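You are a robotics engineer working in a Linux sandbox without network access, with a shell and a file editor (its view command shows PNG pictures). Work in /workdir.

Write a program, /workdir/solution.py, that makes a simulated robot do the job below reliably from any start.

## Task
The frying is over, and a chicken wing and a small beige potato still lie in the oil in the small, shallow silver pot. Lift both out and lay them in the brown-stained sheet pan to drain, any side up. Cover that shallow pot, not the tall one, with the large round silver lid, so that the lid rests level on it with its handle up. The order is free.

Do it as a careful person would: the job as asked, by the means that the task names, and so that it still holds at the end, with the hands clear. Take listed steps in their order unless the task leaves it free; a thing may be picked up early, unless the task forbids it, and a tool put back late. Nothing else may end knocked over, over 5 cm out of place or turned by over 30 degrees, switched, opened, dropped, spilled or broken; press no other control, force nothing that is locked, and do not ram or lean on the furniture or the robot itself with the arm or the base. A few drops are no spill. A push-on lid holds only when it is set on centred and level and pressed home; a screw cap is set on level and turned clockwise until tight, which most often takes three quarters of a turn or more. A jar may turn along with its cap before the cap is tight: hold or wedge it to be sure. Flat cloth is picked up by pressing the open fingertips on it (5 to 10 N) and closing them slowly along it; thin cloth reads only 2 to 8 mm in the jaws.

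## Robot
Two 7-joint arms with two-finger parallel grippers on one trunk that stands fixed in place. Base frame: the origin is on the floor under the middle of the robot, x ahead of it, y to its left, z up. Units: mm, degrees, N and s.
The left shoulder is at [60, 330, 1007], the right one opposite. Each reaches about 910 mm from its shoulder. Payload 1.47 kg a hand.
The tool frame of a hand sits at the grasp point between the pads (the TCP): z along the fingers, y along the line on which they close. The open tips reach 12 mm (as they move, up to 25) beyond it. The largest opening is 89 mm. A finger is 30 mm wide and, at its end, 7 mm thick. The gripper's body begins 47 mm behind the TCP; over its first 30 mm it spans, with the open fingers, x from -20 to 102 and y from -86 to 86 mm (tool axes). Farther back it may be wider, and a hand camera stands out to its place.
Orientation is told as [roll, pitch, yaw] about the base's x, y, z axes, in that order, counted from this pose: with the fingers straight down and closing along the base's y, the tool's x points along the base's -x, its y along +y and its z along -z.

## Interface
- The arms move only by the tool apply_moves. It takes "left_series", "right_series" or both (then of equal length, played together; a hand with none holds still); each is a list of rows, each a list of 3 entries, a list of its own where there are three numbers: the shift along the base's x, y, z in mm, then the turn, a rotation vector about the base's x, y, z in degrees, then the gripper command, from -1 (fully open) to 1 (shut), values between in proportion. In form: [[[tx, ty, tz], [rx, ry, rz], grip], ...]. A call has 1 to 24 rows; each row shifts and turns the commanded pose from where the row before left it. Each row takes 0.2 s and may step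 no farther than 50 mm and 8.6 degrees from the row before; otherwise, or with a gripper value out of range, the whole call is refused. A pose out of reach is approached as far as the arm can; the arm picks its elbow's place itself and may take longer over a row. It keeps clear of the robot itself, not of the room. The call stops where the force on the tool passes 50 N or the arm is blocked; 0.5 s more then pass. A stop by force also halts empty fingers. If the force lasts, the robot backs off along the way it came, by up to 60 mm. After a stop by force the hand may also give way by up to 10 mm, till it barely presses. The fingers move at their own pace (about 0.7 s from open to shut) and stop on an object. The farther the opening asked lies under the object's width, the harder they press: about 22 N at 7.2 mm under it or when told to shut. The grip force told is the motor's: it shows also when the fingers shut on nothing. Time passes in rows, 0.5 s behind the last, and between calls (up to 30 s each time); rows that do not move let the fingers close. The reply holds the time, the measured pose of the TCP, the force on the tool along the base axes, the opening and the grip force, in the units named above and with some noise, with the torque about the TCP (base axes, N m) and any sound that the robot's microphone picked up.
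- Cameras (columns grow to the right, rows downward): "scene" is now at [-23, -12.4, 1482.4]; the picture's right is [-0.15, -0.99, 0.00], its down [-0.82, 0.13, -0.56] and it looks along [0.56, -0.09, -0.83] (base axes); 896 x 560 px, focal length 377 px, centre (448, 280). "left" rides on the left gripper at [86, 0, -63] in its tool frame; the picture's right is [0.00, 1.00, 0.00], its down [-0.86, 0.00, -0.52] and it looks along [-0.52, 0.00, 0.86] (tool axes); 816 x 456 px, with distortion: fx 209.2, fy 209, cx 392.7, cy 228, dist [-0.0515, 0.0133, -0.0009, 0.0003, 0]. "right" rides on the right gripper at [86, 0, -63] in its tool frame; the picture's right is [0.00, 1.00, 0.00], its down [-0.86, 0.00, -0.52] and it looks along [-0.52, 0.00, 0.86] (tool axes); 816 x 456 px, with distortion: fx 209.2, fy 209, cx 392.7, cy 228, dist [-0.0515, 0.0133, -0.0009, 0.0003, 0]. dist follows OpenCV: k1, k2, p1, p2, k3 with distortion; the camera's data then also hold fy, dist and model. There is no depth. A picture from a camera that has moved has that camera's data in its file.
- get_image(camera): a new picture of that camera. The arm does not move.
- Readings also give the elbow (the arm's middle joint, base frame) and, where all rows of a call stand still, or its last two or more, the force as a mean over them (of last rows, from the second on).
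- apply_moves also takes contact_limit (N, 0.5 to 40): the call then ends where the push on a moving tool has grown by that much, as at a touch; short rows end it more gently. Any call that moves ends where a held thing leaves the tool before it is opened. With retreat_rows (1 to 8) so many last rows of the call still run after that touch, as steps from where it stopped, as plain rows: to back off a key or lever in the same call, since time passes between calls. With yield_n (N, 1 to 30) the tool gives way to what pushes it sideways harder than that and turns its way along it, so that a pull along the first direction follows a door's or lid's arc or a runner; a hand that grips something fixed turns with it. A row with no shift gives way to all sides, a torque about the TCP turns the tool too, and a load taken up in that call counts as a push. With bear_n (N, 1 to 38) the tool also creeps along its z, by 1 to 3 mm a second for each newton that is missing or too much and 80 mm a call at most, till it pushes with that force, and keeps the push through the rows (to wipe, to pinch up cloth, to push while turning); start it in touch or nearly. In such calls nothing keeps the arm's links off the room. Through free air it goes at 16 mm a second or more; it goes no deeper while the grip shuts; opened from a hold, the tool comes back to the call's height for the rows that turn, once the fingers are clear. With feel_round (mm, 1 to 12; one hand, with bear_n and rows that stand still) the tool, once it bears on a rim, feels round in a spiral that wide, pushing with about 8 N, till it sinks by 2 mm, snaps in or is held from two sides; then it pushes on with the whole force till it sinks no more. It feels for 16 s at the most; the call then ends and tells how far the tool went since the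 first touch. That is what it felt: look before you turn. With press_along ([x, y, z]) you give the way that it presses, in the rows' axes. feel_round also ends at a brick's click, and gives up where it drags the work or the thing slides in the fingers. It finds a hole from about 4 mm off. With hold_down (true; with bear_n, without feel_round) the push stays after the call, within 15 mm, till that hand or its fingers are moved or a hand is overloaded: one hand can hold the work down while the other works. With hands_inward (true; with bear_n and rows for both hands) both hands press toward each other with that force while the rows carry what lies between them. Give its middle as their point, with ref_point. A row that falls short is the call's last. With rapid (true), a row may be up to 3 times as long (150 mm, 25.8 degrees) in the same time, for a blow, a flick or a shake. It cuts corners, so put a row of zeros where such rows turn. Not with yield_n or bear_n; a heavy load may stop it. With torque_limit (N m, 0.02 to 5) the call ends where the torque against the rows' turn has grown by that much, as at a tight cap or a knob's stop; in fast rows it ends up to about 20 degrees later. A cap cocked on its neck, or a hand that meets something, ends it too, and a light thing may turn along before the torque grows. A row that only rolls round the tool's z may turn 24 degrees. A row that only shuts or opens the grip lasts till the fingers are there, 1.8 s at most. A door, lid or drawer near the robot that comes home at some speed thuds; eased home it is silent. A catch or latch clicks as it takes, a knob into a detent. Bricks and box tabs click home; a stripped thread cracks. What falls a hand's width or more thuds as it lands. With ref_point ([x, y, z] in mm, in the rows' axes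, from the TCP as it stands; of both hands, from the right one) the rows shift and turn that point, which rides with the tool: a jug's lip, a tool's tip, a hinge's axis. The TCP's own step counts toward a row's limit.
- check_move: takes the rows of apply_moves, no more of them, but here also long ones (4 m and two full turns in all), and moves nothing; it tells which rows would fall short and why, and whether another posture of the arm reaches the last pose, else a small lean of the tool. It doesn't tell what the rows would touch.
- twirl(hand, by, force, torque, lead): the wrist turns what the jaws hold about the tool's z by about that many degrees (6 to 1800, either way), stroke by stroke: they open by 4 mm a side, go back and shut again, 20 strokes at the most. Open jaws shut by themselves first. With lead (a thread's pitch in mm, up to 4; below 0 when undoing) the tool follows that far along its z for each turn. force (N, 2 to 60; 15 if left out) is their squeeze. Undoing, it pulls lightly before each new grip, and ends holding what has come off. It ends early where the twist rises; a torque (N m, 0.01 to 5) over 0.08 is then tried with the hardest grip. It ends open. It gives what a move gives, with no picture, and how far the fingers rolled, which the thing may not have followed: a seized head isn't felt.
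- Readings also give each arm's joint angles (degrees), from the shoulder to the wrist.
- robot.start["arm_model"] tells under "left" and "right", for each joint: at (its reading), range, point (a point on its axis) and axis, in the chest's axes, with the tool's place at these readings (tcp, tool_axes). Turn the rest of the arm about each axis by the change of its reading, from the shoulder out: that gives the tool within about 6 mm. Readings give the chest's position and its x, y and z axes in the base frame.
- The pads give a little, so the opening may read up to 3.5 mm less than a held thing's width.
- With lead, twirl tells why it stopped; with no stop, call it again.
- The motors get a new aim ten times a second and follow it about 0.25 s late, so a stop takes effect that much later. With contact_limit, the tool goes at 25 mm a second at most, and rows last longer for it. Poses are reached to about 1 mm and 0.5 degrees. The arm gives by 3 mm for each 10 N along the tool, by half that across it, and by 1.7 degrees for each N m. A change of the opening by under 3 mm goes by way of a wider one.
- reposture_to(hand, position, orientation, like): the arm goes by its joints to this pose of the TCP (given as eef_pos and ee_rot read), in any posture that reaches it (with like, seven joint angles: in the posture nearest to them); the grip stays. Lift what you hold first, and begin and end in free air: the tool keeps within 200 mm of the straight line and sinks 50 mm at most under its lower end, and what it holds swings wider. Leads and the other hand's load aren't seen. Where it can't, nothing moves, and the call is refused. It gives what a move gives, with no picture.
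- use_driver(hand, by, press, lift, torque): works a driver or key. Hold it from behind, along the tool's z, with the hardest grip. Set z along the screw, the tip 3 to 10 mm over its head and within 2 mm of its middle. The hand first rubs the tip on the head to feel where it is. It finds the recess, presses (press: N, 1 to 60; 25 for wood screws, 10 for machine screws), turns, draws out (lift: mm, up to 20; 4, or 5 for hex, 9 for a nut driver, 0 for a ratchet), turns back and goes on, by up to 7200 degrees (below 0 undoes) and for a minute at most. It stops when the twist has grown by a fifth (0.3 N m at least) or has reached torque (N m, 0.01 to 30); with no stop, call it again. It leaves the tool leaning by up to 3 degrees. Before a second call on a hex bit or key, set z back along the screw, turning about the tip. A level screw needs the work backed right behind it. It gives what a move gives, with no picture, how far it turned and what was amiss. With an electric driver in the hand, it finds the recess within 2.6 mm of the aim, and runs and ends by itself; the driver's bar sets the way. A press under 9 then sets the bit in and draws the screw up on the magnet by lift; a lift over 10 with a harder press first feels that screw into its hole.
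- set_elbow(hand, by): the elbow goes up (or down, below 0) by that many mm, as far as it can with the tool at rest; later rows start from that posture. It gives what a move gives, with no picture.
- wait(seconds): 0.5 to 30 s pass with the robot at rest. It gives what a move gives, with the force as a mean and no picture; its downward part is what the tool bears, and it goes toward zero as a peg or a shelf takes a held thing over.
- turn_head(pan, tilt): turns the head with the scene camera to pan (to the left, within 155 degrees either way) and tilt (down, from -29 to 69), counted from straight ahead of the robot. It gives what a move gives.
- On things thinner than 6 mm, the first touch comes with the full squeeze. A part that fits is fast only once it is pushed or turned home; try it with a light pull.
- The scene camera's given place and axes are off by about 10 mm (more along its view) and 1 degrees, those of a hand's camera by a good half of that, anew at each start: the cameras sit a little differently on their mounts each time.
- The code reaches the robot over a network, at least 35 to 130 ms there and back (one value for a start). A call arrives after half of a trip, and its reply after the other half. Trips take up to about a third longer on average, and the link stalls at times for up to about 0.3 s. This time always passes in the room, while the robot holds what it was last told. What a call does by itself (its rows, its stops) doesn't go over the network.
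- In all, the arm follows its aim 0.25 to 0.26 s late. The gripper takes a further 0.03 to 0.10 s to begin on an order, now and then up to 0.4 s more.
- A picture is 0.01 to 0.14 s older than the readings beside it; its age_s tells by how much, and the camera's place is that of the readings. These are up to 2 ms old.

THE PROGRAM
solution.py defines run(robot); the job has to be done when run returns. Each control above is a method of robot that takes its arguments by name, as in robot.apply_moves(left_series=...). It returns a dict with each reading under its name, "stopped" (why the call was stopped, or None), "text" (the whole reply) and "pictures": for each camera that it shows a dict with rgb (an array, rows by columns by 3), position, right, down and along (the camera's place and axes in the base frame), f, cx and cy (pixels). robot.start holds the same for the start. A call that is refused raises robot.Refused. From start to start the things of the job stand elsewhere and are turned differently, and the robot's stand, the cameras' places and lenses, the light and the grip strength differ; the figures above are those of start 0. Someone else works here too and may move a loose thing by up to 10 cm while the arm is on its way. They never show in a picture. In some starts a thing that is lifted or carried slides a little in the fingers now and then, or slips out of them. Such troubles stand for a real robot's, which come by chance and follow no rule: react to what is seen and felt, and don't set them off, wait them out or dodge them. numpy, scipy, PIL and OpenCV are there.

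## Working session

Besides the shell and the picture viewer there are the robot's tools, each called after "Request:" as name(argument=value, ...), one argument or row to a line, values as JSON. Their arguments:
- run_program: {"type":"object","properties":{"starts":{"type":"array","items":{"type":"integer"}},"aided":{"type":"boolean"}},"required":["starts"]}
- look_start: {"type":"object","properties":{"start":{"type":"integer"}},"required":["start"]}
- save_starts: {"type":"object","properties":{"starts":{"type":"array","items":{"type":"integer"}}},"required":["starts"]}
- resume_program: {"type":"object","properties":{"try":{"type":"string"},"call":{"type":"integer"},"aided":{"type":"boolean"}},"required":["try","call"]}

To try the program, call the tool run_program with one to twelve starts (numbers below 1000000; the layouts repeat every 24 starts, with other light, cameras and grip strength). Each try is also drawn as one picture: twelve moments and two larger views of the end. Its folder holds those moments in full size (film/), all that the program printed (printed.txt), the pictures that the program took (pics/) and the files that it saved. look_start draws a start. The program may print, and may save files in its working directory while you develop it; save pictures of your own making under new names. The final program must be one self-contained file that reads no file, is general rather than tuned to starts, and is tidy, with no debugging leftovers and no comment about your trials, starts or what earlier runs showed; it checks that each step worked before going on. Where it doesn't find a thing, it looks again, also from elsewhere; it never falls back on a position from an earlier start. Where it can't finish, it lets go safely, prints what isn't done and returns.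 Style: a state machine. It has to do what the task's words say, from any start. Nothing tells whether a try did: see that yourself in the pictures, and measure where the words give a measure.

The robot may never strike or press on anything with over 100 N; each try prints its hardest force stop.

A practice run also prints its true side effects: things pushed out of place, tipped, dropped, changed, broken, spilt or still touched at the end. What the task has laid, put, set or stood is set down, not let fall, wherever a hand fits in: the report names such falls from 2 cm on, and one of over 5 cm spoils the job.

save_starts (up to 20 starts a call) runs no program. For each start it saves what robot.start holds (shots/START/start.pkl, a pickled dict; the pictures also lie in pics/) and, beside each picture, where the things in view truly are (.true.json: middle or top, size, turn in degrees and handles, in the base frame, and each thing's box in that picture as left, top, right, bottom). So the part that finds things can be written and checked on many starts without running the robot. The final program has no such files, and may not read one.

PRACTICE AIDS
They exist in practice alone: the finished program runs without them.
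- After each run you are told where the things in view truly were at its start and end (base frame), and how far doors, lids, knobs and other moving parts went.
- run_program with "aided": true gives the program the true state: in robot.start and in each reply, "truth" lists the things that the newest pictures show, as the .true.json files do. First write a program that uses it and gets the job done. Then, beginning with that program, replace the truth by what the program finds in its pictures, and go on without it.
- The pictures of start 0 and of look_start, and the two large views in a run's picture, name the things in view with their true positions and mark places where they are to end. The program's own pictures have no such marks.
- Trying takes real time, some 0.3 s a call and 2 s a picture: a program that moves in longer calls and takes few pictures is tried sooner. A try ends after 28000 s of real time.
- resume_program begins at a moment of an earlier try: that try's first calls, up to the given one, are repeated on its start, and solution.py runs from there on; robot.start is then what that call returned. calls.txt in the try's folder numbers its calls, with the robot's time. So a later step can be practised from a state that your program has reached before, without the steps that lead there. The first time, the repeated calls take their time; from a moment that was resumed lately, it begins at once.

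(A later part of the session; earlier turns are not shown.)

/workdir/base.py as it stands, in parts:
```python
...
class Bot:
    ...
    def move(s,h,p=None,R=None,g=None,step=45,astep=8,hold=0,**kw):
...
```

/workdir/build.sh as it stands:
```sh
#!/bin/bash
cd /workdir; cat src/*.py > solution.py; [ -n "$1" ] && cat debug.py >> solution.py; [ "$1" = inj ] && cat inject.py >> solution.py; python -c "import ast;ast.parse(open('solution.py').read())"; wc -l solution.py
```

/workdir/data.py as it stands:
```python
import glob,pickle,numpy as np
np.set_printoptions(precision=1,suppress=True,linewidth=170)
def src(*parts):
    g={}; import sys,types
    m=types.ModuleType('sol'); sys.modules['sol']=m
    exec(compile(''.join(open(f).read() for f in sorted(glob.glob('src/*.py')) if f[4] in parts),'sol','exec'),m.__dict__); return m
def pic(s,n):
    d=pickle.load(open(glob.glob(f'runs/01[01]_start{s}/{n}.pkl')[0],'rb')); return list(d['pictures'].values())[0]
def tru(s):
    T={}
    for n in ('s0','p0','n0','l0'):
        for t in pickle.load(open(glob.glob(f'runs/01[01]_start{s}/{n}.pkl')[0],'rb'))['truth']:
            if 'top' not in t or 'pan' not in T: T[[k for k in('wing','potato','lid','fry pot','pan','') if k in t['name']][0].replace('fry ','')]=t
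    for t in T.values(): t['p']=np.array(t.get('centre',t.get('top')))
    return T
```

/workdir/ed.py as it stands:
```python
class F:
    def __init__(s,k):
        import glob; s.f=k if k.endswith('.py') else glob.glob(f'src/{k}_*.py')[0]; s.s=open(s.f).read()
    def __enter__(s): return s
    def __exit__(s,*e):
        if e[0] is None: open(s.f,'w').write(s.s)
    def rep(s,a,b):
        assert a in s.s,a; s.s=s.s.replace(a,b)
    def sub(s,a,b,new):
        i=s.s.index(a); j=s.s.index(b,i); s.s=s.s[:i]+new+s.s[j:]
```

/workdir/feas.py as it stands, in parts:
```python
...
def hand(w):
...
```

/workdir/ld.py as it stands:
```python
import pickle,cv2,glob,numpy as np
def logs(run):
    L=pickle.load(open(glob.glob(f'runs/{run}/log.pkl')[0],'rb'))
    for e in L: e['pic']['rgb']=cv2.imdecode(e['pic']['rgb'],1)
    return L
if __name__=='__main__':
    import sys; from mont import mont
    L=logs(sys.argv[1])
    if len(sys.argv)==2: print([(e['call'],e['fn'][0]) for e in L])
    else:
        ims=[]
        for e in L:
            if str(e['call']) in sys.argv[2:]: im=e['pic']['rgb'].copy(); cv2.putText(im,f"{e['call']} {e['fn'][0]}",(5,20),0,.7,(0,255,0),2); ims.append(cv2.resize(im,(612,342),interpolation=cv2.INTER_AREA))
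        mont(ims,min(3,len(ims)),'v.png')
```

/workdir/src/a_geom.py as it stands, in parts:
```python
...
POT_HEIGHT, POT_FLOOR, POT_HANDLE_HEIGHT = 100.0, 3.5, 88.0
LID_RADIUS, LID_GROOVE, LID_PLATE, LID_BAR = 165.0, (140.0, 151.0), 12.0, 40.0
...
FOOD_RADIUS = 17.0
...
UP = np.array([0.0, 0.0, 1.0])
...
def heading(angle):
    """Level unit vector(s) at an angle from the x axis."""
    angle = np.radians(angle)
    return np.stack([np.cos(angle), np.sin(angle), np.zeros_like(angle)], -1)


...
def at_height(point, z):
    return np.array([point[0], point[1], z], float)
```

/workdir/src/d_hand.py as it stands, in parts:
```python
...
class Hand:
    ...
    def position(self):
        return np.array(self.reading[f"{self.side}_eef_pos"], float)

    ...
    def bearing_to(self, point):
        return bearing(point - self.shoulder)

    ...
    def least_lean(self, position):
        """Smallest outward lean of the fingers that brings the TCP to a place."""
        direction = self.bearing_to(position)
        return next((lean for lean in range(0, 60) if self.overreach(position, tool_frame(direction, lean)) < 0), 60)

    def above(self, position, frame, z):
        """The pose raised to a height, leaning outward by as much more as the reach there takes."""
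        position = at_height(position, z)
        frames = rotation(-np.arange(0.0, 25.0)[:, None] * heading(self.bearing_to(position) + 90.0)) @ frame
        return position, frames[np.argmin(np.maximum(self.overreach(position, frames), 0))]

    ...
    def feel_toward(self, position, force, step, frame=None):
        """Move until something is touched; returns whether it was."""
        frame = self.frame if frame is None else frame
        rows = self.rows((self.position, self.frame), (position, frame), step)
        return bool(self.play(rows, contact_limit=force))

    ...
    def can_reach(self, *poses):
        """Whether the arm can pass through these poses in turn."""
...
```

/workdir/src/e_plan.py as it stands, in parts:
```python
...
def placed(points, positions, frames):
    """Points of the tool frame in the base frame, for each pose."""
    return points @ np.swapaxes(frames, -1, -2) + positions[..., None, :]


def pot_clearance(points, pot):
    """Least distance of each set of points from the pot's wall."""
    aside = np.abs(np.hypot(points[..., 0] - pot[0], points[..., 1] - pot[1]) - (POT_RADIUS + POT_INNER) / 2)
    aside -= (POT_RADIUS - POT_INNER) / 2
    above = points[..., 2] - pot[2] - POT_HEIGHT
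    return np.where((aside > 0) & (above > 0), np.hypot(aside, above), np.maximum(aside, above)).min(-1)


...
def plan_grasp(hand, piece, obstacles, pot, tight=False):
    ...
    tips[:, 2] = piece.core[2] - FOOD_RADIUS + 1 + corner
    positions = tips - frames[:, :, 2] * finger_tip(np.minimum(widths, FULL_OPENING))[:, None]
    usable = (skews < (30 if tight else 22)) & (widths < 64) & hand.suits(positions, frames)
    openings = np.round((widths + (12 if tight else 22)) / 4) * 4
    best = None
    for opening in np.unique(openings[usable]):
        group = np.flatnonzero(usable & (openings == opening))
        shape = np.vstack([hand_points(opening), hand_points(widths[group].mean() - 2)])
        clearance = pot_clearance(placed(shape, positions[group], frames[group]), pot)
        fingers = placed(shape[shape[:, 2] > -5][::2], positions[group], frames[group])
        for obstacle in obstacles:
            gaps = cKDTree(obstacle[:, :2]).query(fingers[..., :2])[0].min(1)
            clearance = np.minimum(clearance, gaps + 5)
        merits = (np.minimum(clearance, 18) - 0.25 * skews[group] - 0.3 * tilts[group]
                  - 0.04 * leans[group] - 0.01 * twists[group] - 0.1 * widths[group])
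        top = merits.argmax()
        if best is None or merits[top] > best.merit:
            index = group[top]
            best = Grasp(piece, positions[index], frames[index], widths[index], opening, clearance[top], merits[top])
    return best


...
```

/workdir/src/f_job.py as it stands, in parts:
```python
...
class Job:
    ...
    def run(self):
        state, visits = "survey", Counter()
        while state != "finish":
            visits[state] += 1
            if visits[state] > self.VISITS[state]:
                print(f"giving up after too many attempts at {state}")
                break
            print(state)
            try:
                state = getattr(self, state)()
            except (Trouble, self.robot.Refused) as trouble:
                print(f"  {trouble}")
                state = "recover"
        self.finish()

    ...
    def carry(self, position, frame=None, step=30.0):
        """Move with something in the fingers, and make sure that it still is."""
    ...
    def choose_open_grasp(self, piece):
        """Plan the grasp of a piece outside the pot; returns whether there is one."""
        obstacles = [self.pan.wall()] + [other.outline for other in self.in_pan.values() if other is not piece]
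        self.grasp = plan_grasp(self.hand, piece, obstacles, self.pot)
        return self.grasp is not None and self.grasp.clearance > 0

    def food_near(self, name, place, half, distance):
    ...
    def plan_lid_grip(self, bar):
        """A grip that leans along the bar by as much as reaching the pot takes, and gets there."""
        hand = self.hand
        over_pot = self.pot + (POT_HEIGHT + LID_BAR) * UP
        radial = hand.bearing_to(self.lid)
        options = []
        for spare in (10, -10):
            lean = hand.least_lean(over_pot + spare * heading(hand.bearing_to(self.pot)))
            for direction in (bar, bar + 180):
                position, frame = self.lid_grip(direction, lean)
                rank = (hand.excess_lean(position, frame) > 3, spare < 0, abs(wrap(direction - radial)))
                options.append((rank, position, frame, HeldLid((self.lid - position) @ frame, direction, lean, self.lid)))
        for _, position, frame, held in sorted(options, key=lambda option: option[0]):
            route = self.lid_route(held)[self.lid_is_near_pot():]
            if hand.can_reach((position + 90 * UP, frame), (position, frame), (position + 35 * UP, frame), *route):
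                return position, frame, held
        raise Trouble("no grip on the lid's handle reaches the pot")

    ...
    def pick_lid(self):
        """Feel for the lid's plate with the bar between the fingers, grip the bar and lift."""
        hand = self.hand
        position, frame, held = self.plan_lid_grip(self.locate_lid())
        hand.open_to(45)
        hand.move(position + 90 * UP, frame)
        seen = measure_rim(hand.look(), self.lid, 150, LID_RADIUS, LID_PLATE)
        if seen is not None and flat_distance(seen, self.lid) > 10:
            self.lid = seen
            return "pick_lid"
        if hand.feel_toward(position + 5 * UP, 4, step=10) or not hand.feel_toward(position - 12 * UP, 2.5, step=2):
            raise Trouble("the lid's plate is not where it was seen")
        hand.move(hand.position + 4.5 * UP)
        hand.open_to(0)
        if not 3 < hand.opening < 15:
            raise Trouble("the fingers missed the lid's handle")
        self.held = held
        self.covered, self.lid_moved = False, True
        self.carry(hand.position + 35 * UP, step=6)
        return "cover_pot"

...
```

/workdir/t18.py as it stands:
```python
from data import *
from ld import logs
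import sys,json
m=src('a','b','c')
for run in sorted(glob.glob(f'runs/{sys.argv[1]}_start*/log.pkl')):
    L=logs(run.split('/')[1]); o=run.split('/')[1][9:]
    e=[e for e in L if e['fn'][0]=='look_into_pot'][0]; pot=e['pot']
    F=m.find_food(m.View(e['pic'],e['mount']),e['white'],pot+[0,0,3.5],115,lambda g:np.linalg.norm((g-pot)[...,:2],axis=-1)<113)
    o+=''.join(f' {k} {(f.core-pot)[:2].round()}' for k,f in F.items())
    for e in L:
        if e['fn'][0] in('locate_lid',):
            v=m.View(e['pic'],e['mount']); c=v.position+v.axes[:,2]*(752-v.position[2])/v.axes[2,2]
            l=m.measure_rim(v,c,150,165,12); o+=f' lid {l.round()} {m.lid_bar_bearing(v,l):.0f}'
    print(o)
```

View /workdir/v.png

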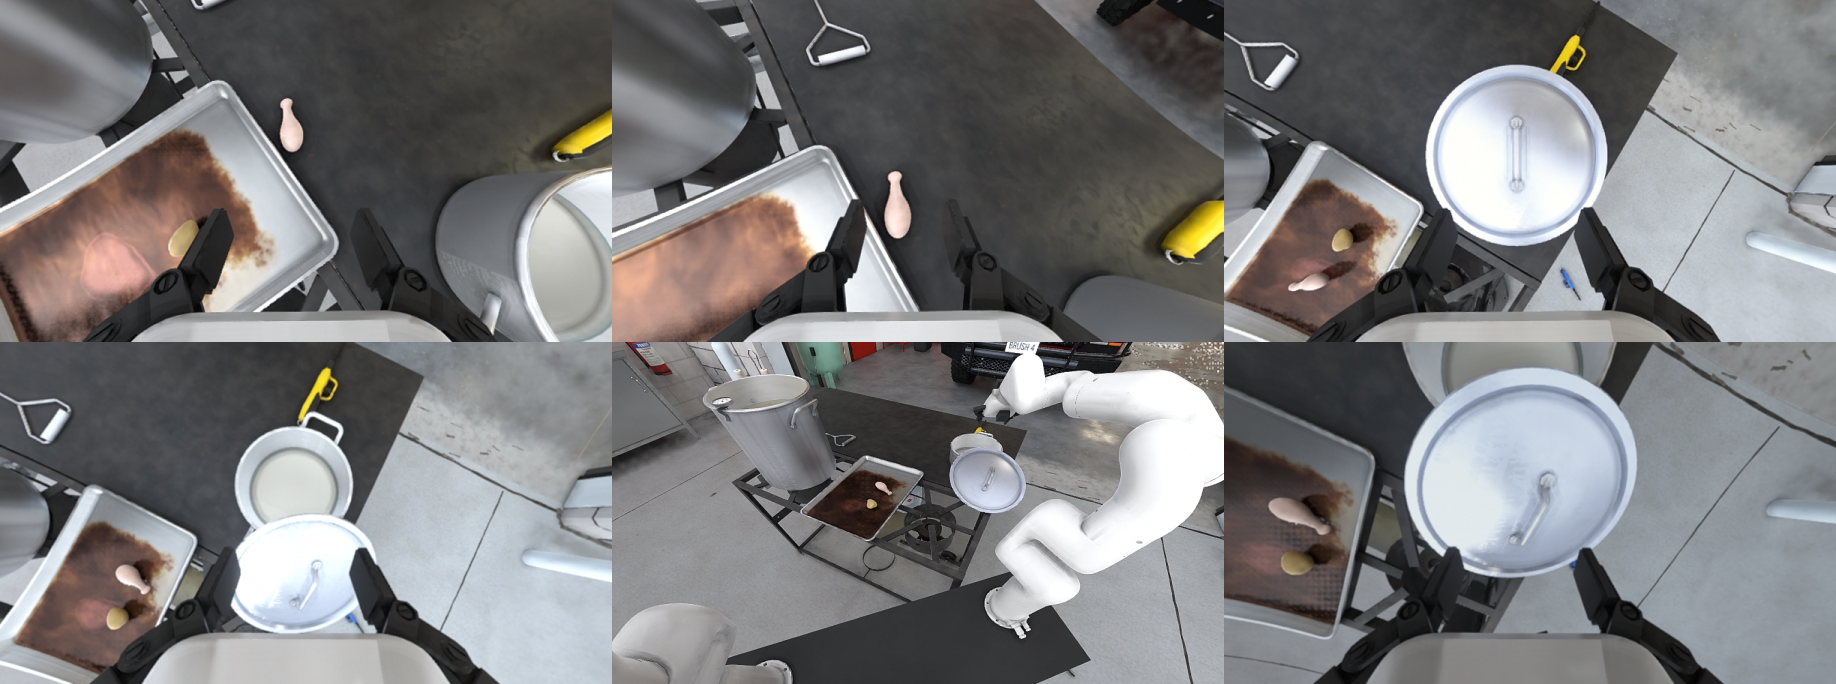

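```bash
cd /workdir && cat > /tmp/e.py <<'EOF'
from ed import F
with F('e') as f:
    f.sub("        clearance = pot_clearance(placed(shape, positions[group]","        merits =",'''        points = placed(shape, positions[group], frames[group])
        low = points[..., 2] < piece.core[2] + FOOD_RADIUS + 4
        gaps = np.full(low.shape, np.inf)
        for obstacle in obstacles:
            gaps[low] = np.minimum(gaps[low], cKDTree(obstacle[:, :2]).query(points[low][:, :2])[0] + 5)
        clearance = np.minimum(pot_clearance(points, pot), gaps.min(1))
''')
with F('f') as f:
    f.rep("return self.grasp is not None and self.grasp.clearance > 0\n","return self.grasp is not None and self.grasp.clearance > 6\n")
    f.rep('''            lean = hand.least_lean(over_pot + spare * heading(hand.bearing_to(self.pot)))
''','''            lean = max(hand.least_lean(place + (POT_HEIGHT + LID_BAR) * UP + spare * heading(hand.bearing_to(place)))
                       for place in (self.pot, at_height(self.lid, self.pot[2])))
''')
    f.rep("        over_pot = self.pot + (POT_HEIGHT + LID_BAR) * UP\n","")
    f.rep('''            if hand.can_reach((position + 90 * UP, frame), (position, frame), (position + 35 * UP, frame), *route):
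''','''            if hand.can_reach(hand.above(position, frame, position[2] + 90), (position, frame),
                              (position + 30 * UP, frame), *route):
''')
    f.rep("hand.move(position + 90 * UP, frame)","hand.move(*hand.above(position, frame, position[2] + 90))")
    f.rep('''        if hand.feel_toward(position + 5 * UP, 4, step=10) or not hand.feel_toward(position - 12 * UP, 2.5, step=2):
''','''        if (hand.feel_toward(position + 5 * UP, 4, step=10, frame=frame)
                or not hand.feel_toward(position - 12 * UP, 2.5, step=2)):
''')
    f.rep("self.carry(hand.position + 35 * UP, step=6)","self.carry(hand.position + 30 * UP, step=6)")
    f.rep('''        state, visits = "survey", Counter()
''','''        state, visits, troubles = "survey", Counter(), Counter()
''')
    f.rep('''                state = "recover"
''','''                troubles[str(trouble)] += 1
                state = "recover" if troubles[str(trouble)] < 5 else "finish"
''')
EOF
python /tmp/e.py; python t6.py | cut -c1-120; ./build.sh dev
```

```text
1433 solution.pyTraceback (most recent call last):
  File "/workdir/t6.py", line 17, in <module>
    g,o=T_(m.plan_grasp,h,f,[F['wing']] if k=='potato' else [],pot)
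        ~~^^^^^^^^^^^^^^^^^^^^^^^^^^^^^^^^^^^^^^^^^^^^^^^^^^^^^^^^^
  File "/workdir/t6.py", line 8, in T_
    tracemalloc.start(); t=time.time(); r=f(*a); pk=tracemalloc.get_traced_memory()[1]/1e6; tracemalloc.stop(); return r,f'{f.__name__} {time.time()-t:.1f}s {pk:.0f}MB'
                                          ~^^^^
  File "sol", line 689, in plan_grasp
TypeError: 'Piece' object is not subscriptable
```

Request:
run_program(
  starts=[51237,73418,90211,11868,402775,618340,777007,123462,250014,333345,864211,999983],
)

```text
start 51237: the program ran to its end; ended at 205 s after 123 calls; force stops 0; side effects: none; picture: runs/022_start51237/film.png
truly, at the start (base frame, mm): stained sheet pan top [754.0, 106.0, 755.0], turned -135.0 degrees; new potato middle [873.0, -469.0, 771.0], turned -135.0 degrees; pot lid middle [524.0, -242.0, 775.0], turned -132.0 degrees; shallow fry pot middle [842.0, -431.0, 802.0], turned -45.0 degrees
truly, at the end (base frame, mm): chicken wing middle [669.0, 125.0, 771.0], turned -144.0 degrees; stained sheet pan top [754.0, 106.0, 755.0], turned -135.0 degrees; new potato middle [781.0, 53.0, 771.0], turned -65.0 degrees; pot lid middle [842.0, -431.0, 875.0], turned -8.0 degrees; shallow fry pot middle [842.0, -431.0, 802.0], turned -45.0 degrees
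truly, parts that move: yellow lighter trigger slides from 0 (shut) to 9 (open) mm: -0 at the start, -0 to -0 on the way, -0 at the end; thermometer spring clip turns from -8 (shut) to 30 (open) degrees: -5.7 at the start, -5.7 to -5.7 on the way, -5.7 at the end
check_pan done
 C i P L c i sh i P L c i r s PL CV cl c

start 73418: the program ran to its end; ended at 217 s after 131 calls; force stops 0; side effects: none; picture: runs/022_start73418/film.png
truly, at the start (base frame, mm): chicken wing middle [738.0, -544.0, 772.0], turned -135.0 degrees; stained sheet pan top [683.0, -35.0, 755.0], turned -135.0 degrees; new potato middle [803.0, -610.0, 771.0], turned -135.0 degrees; pot lid middle [342.0, -243.0, 775.0], turned -52.0 degrees; shallow fry pot middle [771.0, -573.0, 802.0], turned -45.0 degrees; stained sheet pan middle [683.0, -35.0, 765.0], turned -134.0 degrees
truly, at the end (base frame, mm): chicken wing middle [615.0, -32.0, 771.0], turned -151.0 degrees; stained sheet pan top [683.0, -35.0, 755.0], turned -135.0 degrees; new potato middle [730.0, -100.0, 771.0], turned -56.0 degrees; pot lid middle [770.0, -572.0, 875.0], turned -19.0 degrees; shallow fry pot middle [771.0, -573.0, 802.0], turned -45.0 degrees
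truly, parts that move: yellow lighter trigger slides from 0 (shut) to 9 (open) mm: -0 at the start, -0 to -0 on the way, -0 at the end; thermometer spring clip turns from -8 (shut) to 30 (open) degrees: -5.7 at the start, -5.7 to -5.7 on the way, -5.7 at the end
check_pan done
 C i P L c i sh i sh i P L c i r s PL CV cl c

start 90211: the program ran to its end; ended at 206 s after 121 calls; force stops 0; side effects: none; picture: runs/022_start90211/film.png
truly, at the start (base frame, mm): stained sheet pan top [754.0, 106.0, 755.0], turned -135.0 degrees; new potato middle [873.0, -469.0, 771.0], turned -135.0 degrees; pot lid middle [396.0, -55.0, 775.0], turned 129.0 degrees; shallow fry pot middle [842.0, -431.0, 802.0], turned -45.0 degrees; stained sheet pan middle [754.0, 106.0, 765.0], turned -134.0 degrees
truly, at the end (base frame, mm): chicken wing middle [678.0, 118.0, 771.0], turned -103.0 degrees; stained sheet pan top [754.0, 106.0, 755.0], turned -135.0 degrees; new potato middle [778.0, 51.0, 771.0], turned -58.0 degrees; pot lid middle [841.0, -432.0, 875.0], turned 173.0 degrees; shallow fry pot middle [842.0, -431.0, 802.0], turned -45.0 degrees
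truly, parts that move: yellow lighter trigger slides from 0 (shut) to 9 (open) mm: -0 at the start, -0 to -0 on the way, -0 at the end; thermometer spring clip turns from -8 (shut) to 30 (open) degrees: -5.7 at the start, -5.7 to -5.7 on the way, -5.7 at the end
check_pan done
 C i P L c i sh i P L c i r s PL CV cl c

start 11868: the program ran to its end; ended at 201 s after 124 calls; force stops 0; side effects: none; picture: runs/022_start11868/film.png
truly, at the start (base frame, mm): stained sheet pan top [683.0, -35.0, 755.0], turned -135.0 degrees; new potato middle [803.0, -610.0, 771.0], turned -135.0 degrees; pot lid middle [320.0, -272.0, 775.0], turned -26.0 degrees; shallow fry pot middle [771.0, -573.0, 802.0], turned -45.0 degrees; stained sheet pan middle [683.0, -35.0, 765.0], turned -134.0 degrees
truly, at the end (base frame, mm): chicken wing middle [615.0, -19.0, 771.0], turned -151.0 degrees; stained sheet pan top [683.0, -35.0, 755.0], turned -135.0 degrees; new potato middle [716.0, -95.0, 771.0], turned -62.0 degrees; pot lid middle [772.0, -573.0, 875.0], turned -19.0 degrees; shallow fry pot middle [771.0, -573.0, 802.0], turned -45.0 degrees
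truly, parts that move: yellow lighter trigger slides from 0 (shut) to 9 (open) mm: -0 at the start, -0 to -0 on the way, -0 at the end; thermometer spring clip turns from -8 (shut) to 30 (open) degrees: -5.7 at the start, -5.7 to -5.7 on the way, -5.7 at the end
check_pan done
 C i P L c i sh i P L c i r s PL CV cl c

start 402775: the program ran to its end; ended at 214 s after 134 calls; force stops 0; side effects: none; picture: runs/022_start402775/film.png
truly, at the start (base frame, mm): stained sheet pan top [683.0, -35.0, 755.0], turned -135.0 degrees; new potato middle [803.0, -611.0, 771.0], turned -135.0 degrees; pot lid middle [292.0, -249.0, 775.0], turned 86.0 degrees; shallow fry pot middle [771.0, -573.0, 802.0], turned -45.0 degrees
truly, at the end (base frame, mm): chicken wing middle [600.0, -4.0, 771.0], turned -152.0 degrees; stained sheet pan top [683.0, -35.0, 755.0], turned -135.0 degrees; new potato middle [706.0, -80.0, 771.0], turned -56.0 degrees; pot lid middle [770.0, -572.0, 875.0], turned -19.0 degrees; shallow fry pot middle [771.0, -573.0, 802.0], turned -45.0 degrees
truly, parts that move: yellow lighter trigger slides from 0 (shut) to 9 (open) mm: -0 at the start, -0 to -0 on the way, -0 at the end; thermometer spring clip turns from -8 (shut) to 30 (open) degrees: -5.7 at the start, -5.7 to -5.7 on the way, -5.7 at the end
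check_pan done
 C i P L c i sh i sh i P L c i r s PL CV cl c

start 618340: the program ran to its end; ended at 235 s after 142 calls; force stops 0; side effects: none; picture: runs/022_start618340/film.png
truly, at the start (base frame, mm): stained sheet pan top [408.0, 758.0, 755.0], turned -90.0 degrees; new potato middle [899.0, 436.0, 771.0], turned -90.0 degrees; pot lid middle [442.0, 305.0, 775.0], turned -56.0 degrees; shallow fry pot middle [850.0, 440.0, 802.0], turned 0.0 degrees; stained sheet pan middle [408.0, 758.0, 765.0], turned -89.0 degrees
truly, at the end (base frame, mm): chicken wing middle [367.0, 798.0, 771.0], turned -119.0 degrees; stained sheet pan top [408.0, 758.0, 755.0], turned -90.0 degrees; new potato middle [461.0, 727.0, 771.0], turned -31.0 degrees; pot lid middle [849.0, 442.0, 875.0], turned -172.0 degrees; shallow fry pot middle [850.0, 440.0, 802.0], turned 0.0 degrees
truly, parts that move: yellow lighter trigger slides from 0 (shut) to 9 (open) mm: -0 at the start, -0 to -0 on the way, -0 at the end
check_pan done
 C i P L c i sh i sh i P L c i r s PL CV cl c

start 777007: the program ran to its end; ended at 222 s after 133 calls; force stops 0; side effects: none; picture: runs/022_start777007/film.png
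truly, at the start (base frame, mm): stained sheet pan top [683.0, -35.0, 755.0], turned -135.0 degrees; new potato middle [803.0, -611.0, 771.0], turned -135.0 degrees; pot lid middle [292.0, -249.0, 775.0], turned 86.0 degrees; shallow fry pot middle [771.0, -573.0, 802.0], turned -45.0 degrees; stained sheet pan middle [683.0, -35.0, 765.0], turned -134.0 degrees
truly, at the end (base frame, mm): chicken wing middle [602.0, -16.0, 771.0], turned -156.0 degrees; stained sheet pan top [683.0, -35.0, 755.0], turned -135.0 degrees; new potato middle [709.0, -87.0, 771.0], turned -61.0 degrees; pot lid middle [772.0, -574.0, 875.0], turned -19.0 degrees; shallow fry pot middle [771.0, -573.0, 802.0], turned -45.0 degrees
truly, parts that move: yellow lighter trigger slides from 0 (shut) to 9 (open) mm: -0 at the start, -0 to -0 on the way, -0 at the end; thermometer spring clip turns from -8 (shut) to 30 (open) degrees: -5.7 at the start, -5.7 to -5.7 on the way, -5.7 at the end
check_pan done
 C i P L c i sh i sh i P L c i r s PL CV cl c

start 123462: the program ran to its end; ended at 200 s after 122 calls; force stops 0; side effects: none; picture: runs/022_start123462/film.png
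truly, at the start (base frame, mm): stained sheet pan top [754.0, 106.0, 755.0], turned -135.0 degrees; new potato middle [873.0, -469.0, 771.0], turned -135.0 degrees; pot lid middle [389.0, -68.0, 775.0], turned -58.0 degrees; shallow fry pot middle [842.0, -431.0, 802.0], turned -45.0 degrees; stained sheet pan middle [754.0, 106.0, 765.0], turned -134.0 degrees
truly, at the end (base frame, mm): chicken wing middle [663.0, 132.0, 772.0], turned -157.0 degrees; stained sheet pan top [754.0, 106.0, 755.0], turned -135.0 degrees; new potato middle [774.0, 55.0, 771.0], turned -82.0 degrees; pot lid middle [841.0, -430.0, 875.0], turned 172.0 degrees; shallow fry pot middle [842.0, -431.0, 802.0], turned -45.0 degrees
truly, parts that move: yellow lighter trigger slides from 0 (shut) to 9 (open) mm: -0 at the start, -0 to -0 on the way, -0 at the end
check_pan done
 C i P L c i sh i P L c i r s PL CV cl c

start 250014: the program ran to its end; ended at 207 s after 123 calls; force stops 0; side effects: none; picture: runs/022_start250014/film.png
truly, at the start (base frame, mm): chicken wing middle [808.0, -402.0, 772.0], turned -135.0 degrees; stained sheet pan top [754.0, 106.0, 755.0], turned -135.0 degrees; new potato middle [873.0, -469.0, 771.0], turned -135.0 degrees; pot lid middle [389.0, -68.0, 775.0], turned -58.0 degrees; shallow fry pot middle [842.0, -431.0, 802.0], turned -45.0 degrees
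truly, at the end (base frame, mm): chicken wing middle [666.0, 129.0, 771.0], turned -152.0 degrees; stained sheet pan top [754.0, 106.0, 755.0], turned -135.0 degrees; new potato middle [774.0, 55.0, 771.0], turned -79.0 degrees; pot lid middle [844.0, -429.0, 875.0], turned 173.0 degrees; shallow fry pot middle [842.0, -431.0, 802.0], turned -45.0 degrees
truly, parts that move: yellow lighter trigger slides from 0 (shut) to 9 (open) mm: -0 at the start, -0 to -0 on the way, -0 at the end; thermometer spring clip turns from -8 (shut) to 30 (open) degrees: -5.7 at the start, -5.7 to -5.7 on the way, -5.7 at the end
check_pan done
 C i P L c i sh i P L c i r s PL CV cl c

start 333345: the program ran to its end; ended at 255 s after 151 calls; force stops 0; side effects: none; picture: runs/022_start333345/film.png
truly, at the start (base frame, mm): stained sheet pan top [683.0, -35.0, 755.0], turned -135.0 degrees; new potato middle [803.0, -610.0, 771.0], turned -135.0 degrees; pot lid middle [315.0, -228.0, 775.0], turned 128.0 degrees; shallow fry pot middle [771.0, -573.0, 802.0], turned -45.0 degrees; stained sheet pan middle [683.0, -35.0, 765.0], turned -134.0 degrees
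truly, at the end (base frame, mm): chicken wing middle [625.0, -2.0, 771.0], turned -149.0 degrees; stained sheet pan top [683.0, -35.0, 755.0], turned -135.0 degrees; new potato middle [709.0, -94.0, 771.0], turned -61.0 degrees; pot lid middle [771.0, -572.0, 875.0], turned 161.0 degrees; shallow fry pot middle [771.0, -573.0, 802.0], turned -45.0 degrees
truly, parts that move: yellow lighter trigger slides from 0 (shut) to 9 (open) mm: -0 at the start, -0 to -0 on the way, -0 at the end
pick_lid the load has slipped out of the fingers
recover ! stop 109 stopped in row 1 (right hand): the held thing left the tool; the commanded pose is now the measured one
check_lid the lid is not on the pot
check_pan done
 C i P L c i sh i sh i P L c i r s PL REC cl PL CV cl c

start 864211: the program ran to its end; ended at 208 s after 121 calls; force stops 0; side effects: none; picture: runs/022_start864211/film.png
truly, at the start (base frame, mm): stained sheet pan top [754.0, 106.0, 755.0], turned -135.0 degrees; new potato middle [873.0, -469.0, 771.0], turned -135.0 degrees; pot lid middle [396.0, -55.0, 775.0], turned 129.0 degrees; shallow fry pot middle [842.0, -431.0, 802.0], turned -45.0 degrees; stained sheet pan middle [754.0, 106.0, 765.0], turned -134.0 degrees
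truly, at the end (base frame, mm): chicken wing middle [682.0, 114.0, 771.0], turned -104.0 degrees; stained sheet pan top [754.0, 106.0, 755.0], turned -135.0 degrees; new potato middle [790.0, 60.0, 771.0], turned -83.0 degrees; pot lid middle [843.0, -432.0, 875.0], turned 173.0 degrees; shallow fry pot middle [842.0, -431.0, 802.0], turned -45.0 degrees
truly, parts that move: yellow lighter trigger slides from 0 (shut) to 9 (open) mm: -0 at the start, -0 to -0 on the way, -0 at the end
check_pan done
 C i P L c i sh i P L c i r s PL CV cl c

start 999983: the program ran to its end; ended at 200 s after 121 calls; force stops 0; side effects: none; picture: runs/022_start999983/film.png
truly, at the start (base frame, mm): stained sheet pan top [754.0, 106.0, 755.0], turned -135.0 degrees; new potato middle [873.0, -469.0, 771.0], turned -135.0 degrees; pot lid middle [379.0, -177.0, 775.0], turned 60.0 degrees; shallow fry pot middle [842.0, -431.0, 802.0], turned -45.0 degrees
truly, at the end (base frame, mm): chicken wing middle [670.0, 128.0, 771.0], turned -145.0 degrees; stained sheet pan top [754.0, 106.0, 755.0], turned -135.0 degrees; new potato middle [780.0, 53.0, 771.0], turned -65.0 degrees; pot lid middle [841.0, -432.0, 875.0], turned 173.0 degrees; shallow fry pot middle [842.0, -431.0, 802.0], turned -45.0 degrees
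truly, parts that move: yellow lighter trigger slides from 0 (shut) to 9 (open) mm: -0 at the start, -0 to -0 on the way, -0 at the end; thermometer spring clip turns from -8 (shut) to 30 (open) degrees: -5.7 at the start, -5.7 to -5.7 on the way, -5.7 at the end
check_pan done
 C i P L c i sh i P L c i r s PL CV cl c
```

```bash
cd /workdir && sed -i "s/\[F\['wing'\]\] if/[F['wing'].outline] if/" t6.py; sed -n '/sight_pot/,$p' runs/022_start333345/dbg.txt | cut -c1-200; sed -n 103,111p runs/022_start333345/calls.txt; python t18.py 022 | grep 333345; python ld.py 022_start333345 | tr -d "'" | tail -c 420
```

```text
sight_pot [96 t=162]
pick_lid   the load has slipped out of the fingers
recover    ! stop 109 stopped in row 1 (right hand): the held thing left the tool; the commanded pose is now the measured one
[111 t=186]
check_lid   the lid is not on the pot
[114 t=191]
pick_lid [126 t=212] width 7.6 q [-12. -36.  51. 168.  22.  38.  70.]
cover_pot [136 t=231]
check_lid   the lid lies 1 mm off the pot's middle
[146 t=245]
check_pan   in the pan: ['potato', 'wing']
[148 t=248]
done
103 171.6 s get_image
104 175.7 s apply_moves
105 177.7 s apply_moves
106 178.8 s apply_moves
107 180.0 s apply_moves
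108 181.8 s apply_moves
109 182.7 s apply_moves
110 184.0 s apply_moves
111 185.8 s apply_moves
333345 potato [ 34. -32.] wing [-19.  42.] lid [ 315. -229.  752.] 127 lid [ 314. -229.  752.] 126
_into_pot), (47, still_there), (55, look_into_pot), (57, still_there), (65, look_into_pot), (68, still_there), (78, lay_piece), (88, look_from_above), (90, look_into_pot), (95, head_view), (96, sight_pot), (97, head_view), (99, locate_lid), (103, pick_lid), (114, look_from_above), (115, head_view), (117, locate_lid), (121, pick_lid), (129, head_view), (139, look_from_above), (144, head_view), (148, look_from_above)]
```

View /workdir/runs/022_start333345/film.png

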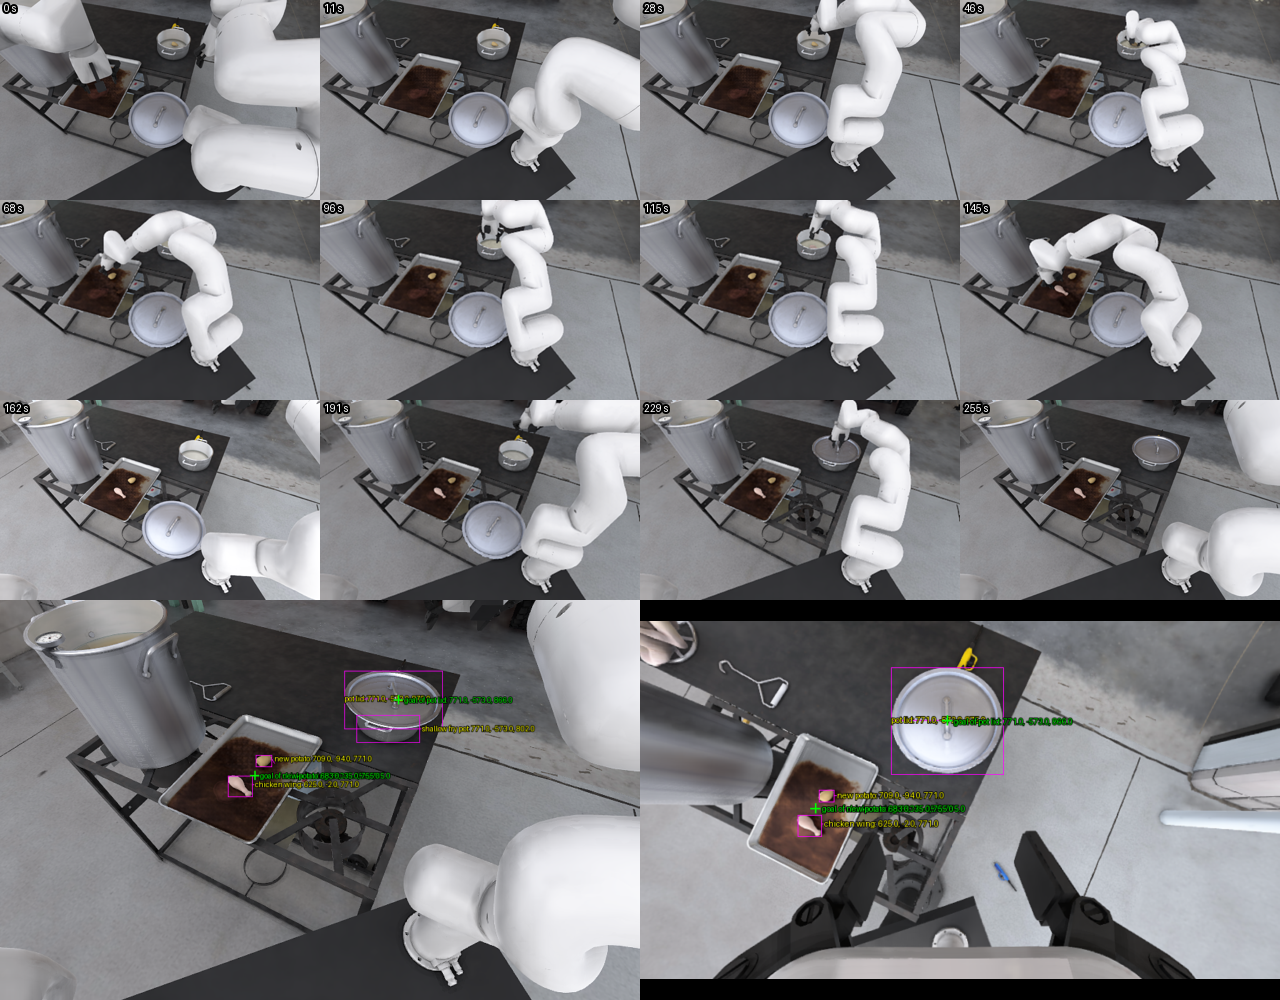

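```bash
cd /workdir && sed -n '/states: getting ready/,/states: the lid/p' src/f_job.py | sed -n '36,300p'; awk 'length>116{print FILENAME": "FNR": "length}' src/*.py
```

```text
    def inspect_pot(self):
        """See what lies in the pot and decide what to do about it."""
        hand = self.hand
        if self.pan is None:
            self.search_pan()
        for aside in (0.0, 40.0, -40.0):
            self.in_pot = self.food_in_pot(self.look_into_pot(aside))
            if self.in_pot or not self.missing():
                break
        for name in self.in_pot:
            self.in_pan.pop(name, None)
        if not self.in_pot:
            return "seek_piece" if self.missing() else "return_pot"
        distance = hand.distance_to(self.pot)
        if distance > FARTHEST_TO_EMPTY:
            self.pot_goal = FARTHEST_TO_EMPTY - 35
            return "draw_pot"
        if self.choose_grasp(ROOM, tight=False):
            return "pick_piece"
        if self.choose_shift():
            return "shift_piece"
        if self.choose_grasp(4.0, tight=True):
            return "pick_piece"
        if distance > NEAREST_TO_DRAW + 20:
            self.pot_goal = max(distance - 45, NEAREST_TO_DRAW)
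            return "draw_pot"
        if self.choose_grasp(-1.0, tight=True):
            return "pick_piece"
        print("  the hand cannot get at the food in the pot")
        self.lost.update(self.in_pot)
        return "return_pot"

    def choose_grasp(self, room, tight):
        """Plan the grasp with the most room; returns whether that is enough."""
        pieces = self.in_pot.values()
        grasps = [plan_grasp(self.hand, piece, [p.outline for p in pieces if p is not piece], self.pot, tight)
                  for piece in pieces]
        self.grasp = max(filter(None, grasps), key=lambda grasp: grasp.clearance, default=None)
        return self.grasp is not None and self.grasp.clearance > room

    def choose_shift(self):
        """Plan a push that makes room round a piece; returns whether there is one."""
        for piece in sorted(self.in_pot.values(), key=lambda piece: flat_distance(piece.core, self.pot)):
            travel = plan_shift(self.hand, piece, self.pot)
            if travel is not None and np.linalg.norm(travel) > 6:
                pose = plan_push(self.hand, piece, travel, self.pot)
                if pose:
                    self.shift = (piece, pose, travel)
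                    return True
        return False

    def missing(self):
        return [name for name in FOOD if name not in self.in_pan and name not in self.lost]

    def slide_pot(self, goal):
        """Straddle the near rim, clear of the handle, and slide the pot to this distance."""
        hand = self.hand
        view = self.look_from_above(self.pot + POT_HEIGHT * UP, 220)
        if self.note_pot(view) is None:
            raise Trouble("the pot is not where it was")
        handle = pot_handle_bearing(view, self.pot)
        radial = hand.bearing_to(self.pot)
        lines = [radial + aside for aside in sorted(np.arange(-40.0, 41.0), key=abs)]
        line = next(line for line in lines if abs(wrap(2 * (line - handle))) > 2 * 35)
        travel = (goal - hand.distance_to(self.pot)) / np.cos(np.radians(line - radial))
        opening, slack = 28.0, 9.0
        start = self.pot + (POT_HEIGHT - 10) * UP - (POT_RADIUS - 3) * heading(line)
        end = start + (travel + np.sign(travel) * slack) * heading(line)
        lean = hand.least_lean(max(start, end, key=hand.distance_to) + 15 * UP)
        frame = tool_frame(line, lean, line + 90)
        to_tcp = frame[:, 2] * (10 / -frame[2, 2] - finger_tip(opening))
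        start, end = start + to_tcp, end + to_tcp
        hand.open_to(opening)
        hand.move(start - 50 * frame[:, 2], frame)
        if hand.feel_toward(start, 4, step=5):
            raise Trouble("the fingers met the pot's rim")
        if hand.feel_toward(end, 20, step=4):
            raise Trouble("the pot does not slide")
        self.pot = self.pot + travel * heading(line)
        hand.move(hand.position - np.sign(travel) * slack * heading(line), step=5)
        hand.move(hand.position - 55 * frame[:, 2], step=12)

    def draw_pot(self):
        """Draw the pot nearer, because the hand cannot work in it where it stands."""
        if self.pot_home is None:
            self.pot_home = min(self.hand.distance_to(self.pot), FARTHEST_TO_COVER - 12)
        self.slide_pot(self.pot_goal)
        return "inspect_pot"

    def still_there(self, piece):
        """Whether a last look from just above shows the piece, and its pot, where they were.

        The fingers may hide a piece; one that was doubted and then found unmoved is not doubted again.
        """
        view = self.hand.look()
        doubted, self.doubted = self.doubted, piece.core
        if piece.name in self.in_pot and (self.note_pot(view) or 0) > 6:
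            return False
        seen = find_food(view, self.white, piece.core - FOOD_RADIUS * UP, 90,
                         lambda points: np.linalg.norm(points - piece.core, axis=-1) < 90).get(piece.name)
        if not any(place is not None and flat_distance(place, piece.core) < 9 for place in (seen and seen.core, doubted)):
            return False
        self.doubted = None
        return True

    def shift_piece(self):
        """Push a piece away from the wall with the fingertips, to make room for the hand."""
        hand = self.hand
        piece, (position, frame), travel = self.shift
        hand.move(*hand.above(position, frame, self.rim_height + 35))
        if not self.still_there(piece):
            return "inspect_pot"
        hand.open_to(PUSH_OPENING)
        if hand.feel_toward(position + 12 * UP, 4, step=10, frame=frame):
            raise Trouble("the hand met something above the piece")
        hand.feel_toward(position - 5 * UP, 1.5, step=2)
        hand.feel_toward(hand.position + travel * (1 + 3 / np.linalg.norm(travel)), 10, step=4)
        hand.rise_to(self.rim_height + 35, step=25)
        return "inspect_pot"

    def pick_piece(self):
        """Go straight down over a piece, feel for the floor under it, grip it and lift it."""
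        hand, grasp = self.hand, self.grasp
        piece, frame = grasp.piece, grasp.frame
        hand.open_to(grasp.opening)
        hand.move(*hand.above(grasp.position, frame, self.rim_height + 35))
        if not self.still_there(piece):
            return "inspect_pot" if piece.name in self.in_pot else "check_pan"
        upward = UP - frame[2, 1] * frame[:, 1]
        for height in (30, 6):
            if hand.feel_toward(grasp.position + height * upward, 4, step=10, frame=frame):
                raise Trouble(f"the hand met something on the way to the {piece.name}")
        hand.open_to(grasp.width + 6)
        if hand.feel_toward(grasp.position - 5 * upward, 3, step=2):
            hand.move(hand.position + 2 * UP)
        hand.open_to(0)
        if hand.opening < 12:
            raise Trouble(f"the fingers missed the {piece.name}")
        self.held = Piece(piece.name, *((points - hand.position) @ hand.frame for points in (piece.core, piece.outline)))
        self.in_pot.pop(piece.name, None)
        self.in_pan.pop(piece.name, None)
        self.carry(hand.position + 25 * UP, step=8)
        self.carry(*hand.above(hand.position, hand.frame, self.rim_height + 75), step=20)
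        return "lay_piece"

    def holding(self):
        return self.hand.grip == 1 and self.hand.opening > 2.5

    def carry(self, position, frame=None, step=30.0):
        """Move with something in the fingers, and make sure that it still is."""
        try:
            self.hand.move(position, frame, step)
        finally:
            self.last_held_at = self.hand.position
        if not self.holding():
            raise Trouble("the load has slipped out of the fingers")

    def lay_piece(self):
        """Carry the held piece over the pan, look again, and lower it until it touches."""
        hand, held = self.hand, self.held
        for _ in range(4):
            taken = [piece.core for piece in self.in_pan.values()]
            pose = plan_lay(hand, held, self.pan, taken, self.pot)
            if pose is None:
                raise Trouble("no free place in the pan is within reach")
            position, frame = pose
            self.carry(*hand.above(position, frame, self.rim_height + 75))
            moved = self.note_pan(hand.look())
            if moved is None:
                self.search_pan()
            elif moved < 20:
                break
        self.carry(*hand.above(position, frame, position[2] + 65), step=20)
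        touched = (hand.feel_toward(position + 12 * UP, 3, step=10, frame=frame)
                   or hand.feel_toward(position - 20 * UP, 2, step=2))
        if not self.holding():
            raise Trouble(f"the {held.name} has slipped out of the fingers")
        if not touched:
            raise Trouble("the pan is not under the hand")
        self.release()
        self.fallen.discard(held.name)
        return "check_pan"

    def release(self):
        hand = self.hand
        hand.open_to(hand.opening + 12)
        hand.open_to(hand.opening + 14)
        self.held, self.last_held_at = None, hand.position
        hand.move(hand.position + 45 * (UP - hand.frame[2, 1] * hand.frame[:, 1]), step=12)

    def check_pan(self):
        """See which pieces lie in the pan; one that fell into it is picked up again and laid down."""
        expected = [name for name in FOOD if name not in self.in_pot and name not in self.lost]
        self.in_pan = {}
        for aside in (0.0, 20.0, -20.0):
            view = self.look_from_above(self.pan.centre, 350, aside)
            if self.note_pan(view) is None:
                self.search_pan()
                continue
            self.in_pan.update(self.food_in_pan(view))
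            if all(name in self.in_pan for name in expected):
                break
        print(f"  in the pan: {sorted(self.in_pan)}")
        if any(self.choose_open_grasp(self.in_pan[name]) for name in sorted(self.fallen & set(self.in_pan))):
            return "pick_piece"
        if not self.covered:
            return "inspect_pot"
        return "seek_piece" if self.missing() else "finish"

    def seek_piece(self):
        """Look for a piece that is neither in the pot nor in the pan, where it may have fallen."""
        name = self.missing()[0]
        places = [self.last_held_at, (self.pot + self.pan.centre) / 2, self.pot, self.pan.centre]
        for place in (at_height(place, self.pot[2]) for place in places if place is not None):
            piece = self.food_near(name, place, 330, 350)
            piece = piece and self.food_near(name, at_height(piece.core, self.pot[2]), 110, 260)
            if piece and self.pan.margin(piece.core) > 12:
                self.in_pan[name] = piece
                break
            if piece and self.choose_open_grasp(piece):
                return "pick_piece"
        else:
            print(f"  the {name} is out of sight or reach")
            self.lost.add(name)
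        return "check_pan"

    def choose_open_grasp(self, piece):
        """Plan the grasp of a piece outside the pot; returns whether there is one."""
        obstacles = [self.pan.wall()] + [other.outline for other in self.in_pan.values() if other is not piece]
        self.grasp = plan_grasp(self.hand, piece, obstacles, self.pot)
        return self.grasp is not None and self.grasp.clearance > 6

    def food_near(self, name, place, half, distance):
        def off_the_pot(points):
            return np.linalg.norm((points - self.pot)[..., :2], axis=-1) > POT_RADIUS

        return find_food(self.look_from_above(place, distance), self.white, place, half, off_the_pot).get(name)

    # ------------------------------------------------------------------ states: the lid
src/d_hand.py: 104: 117
src/e_plan.py: 98: 117
src/f_job.py: 289: 122
src/f_job.py: 327: 121
src/f_job.py: 490: 117
src/f_job.py: 495: 122
src/f_job.py: 540: 117
```

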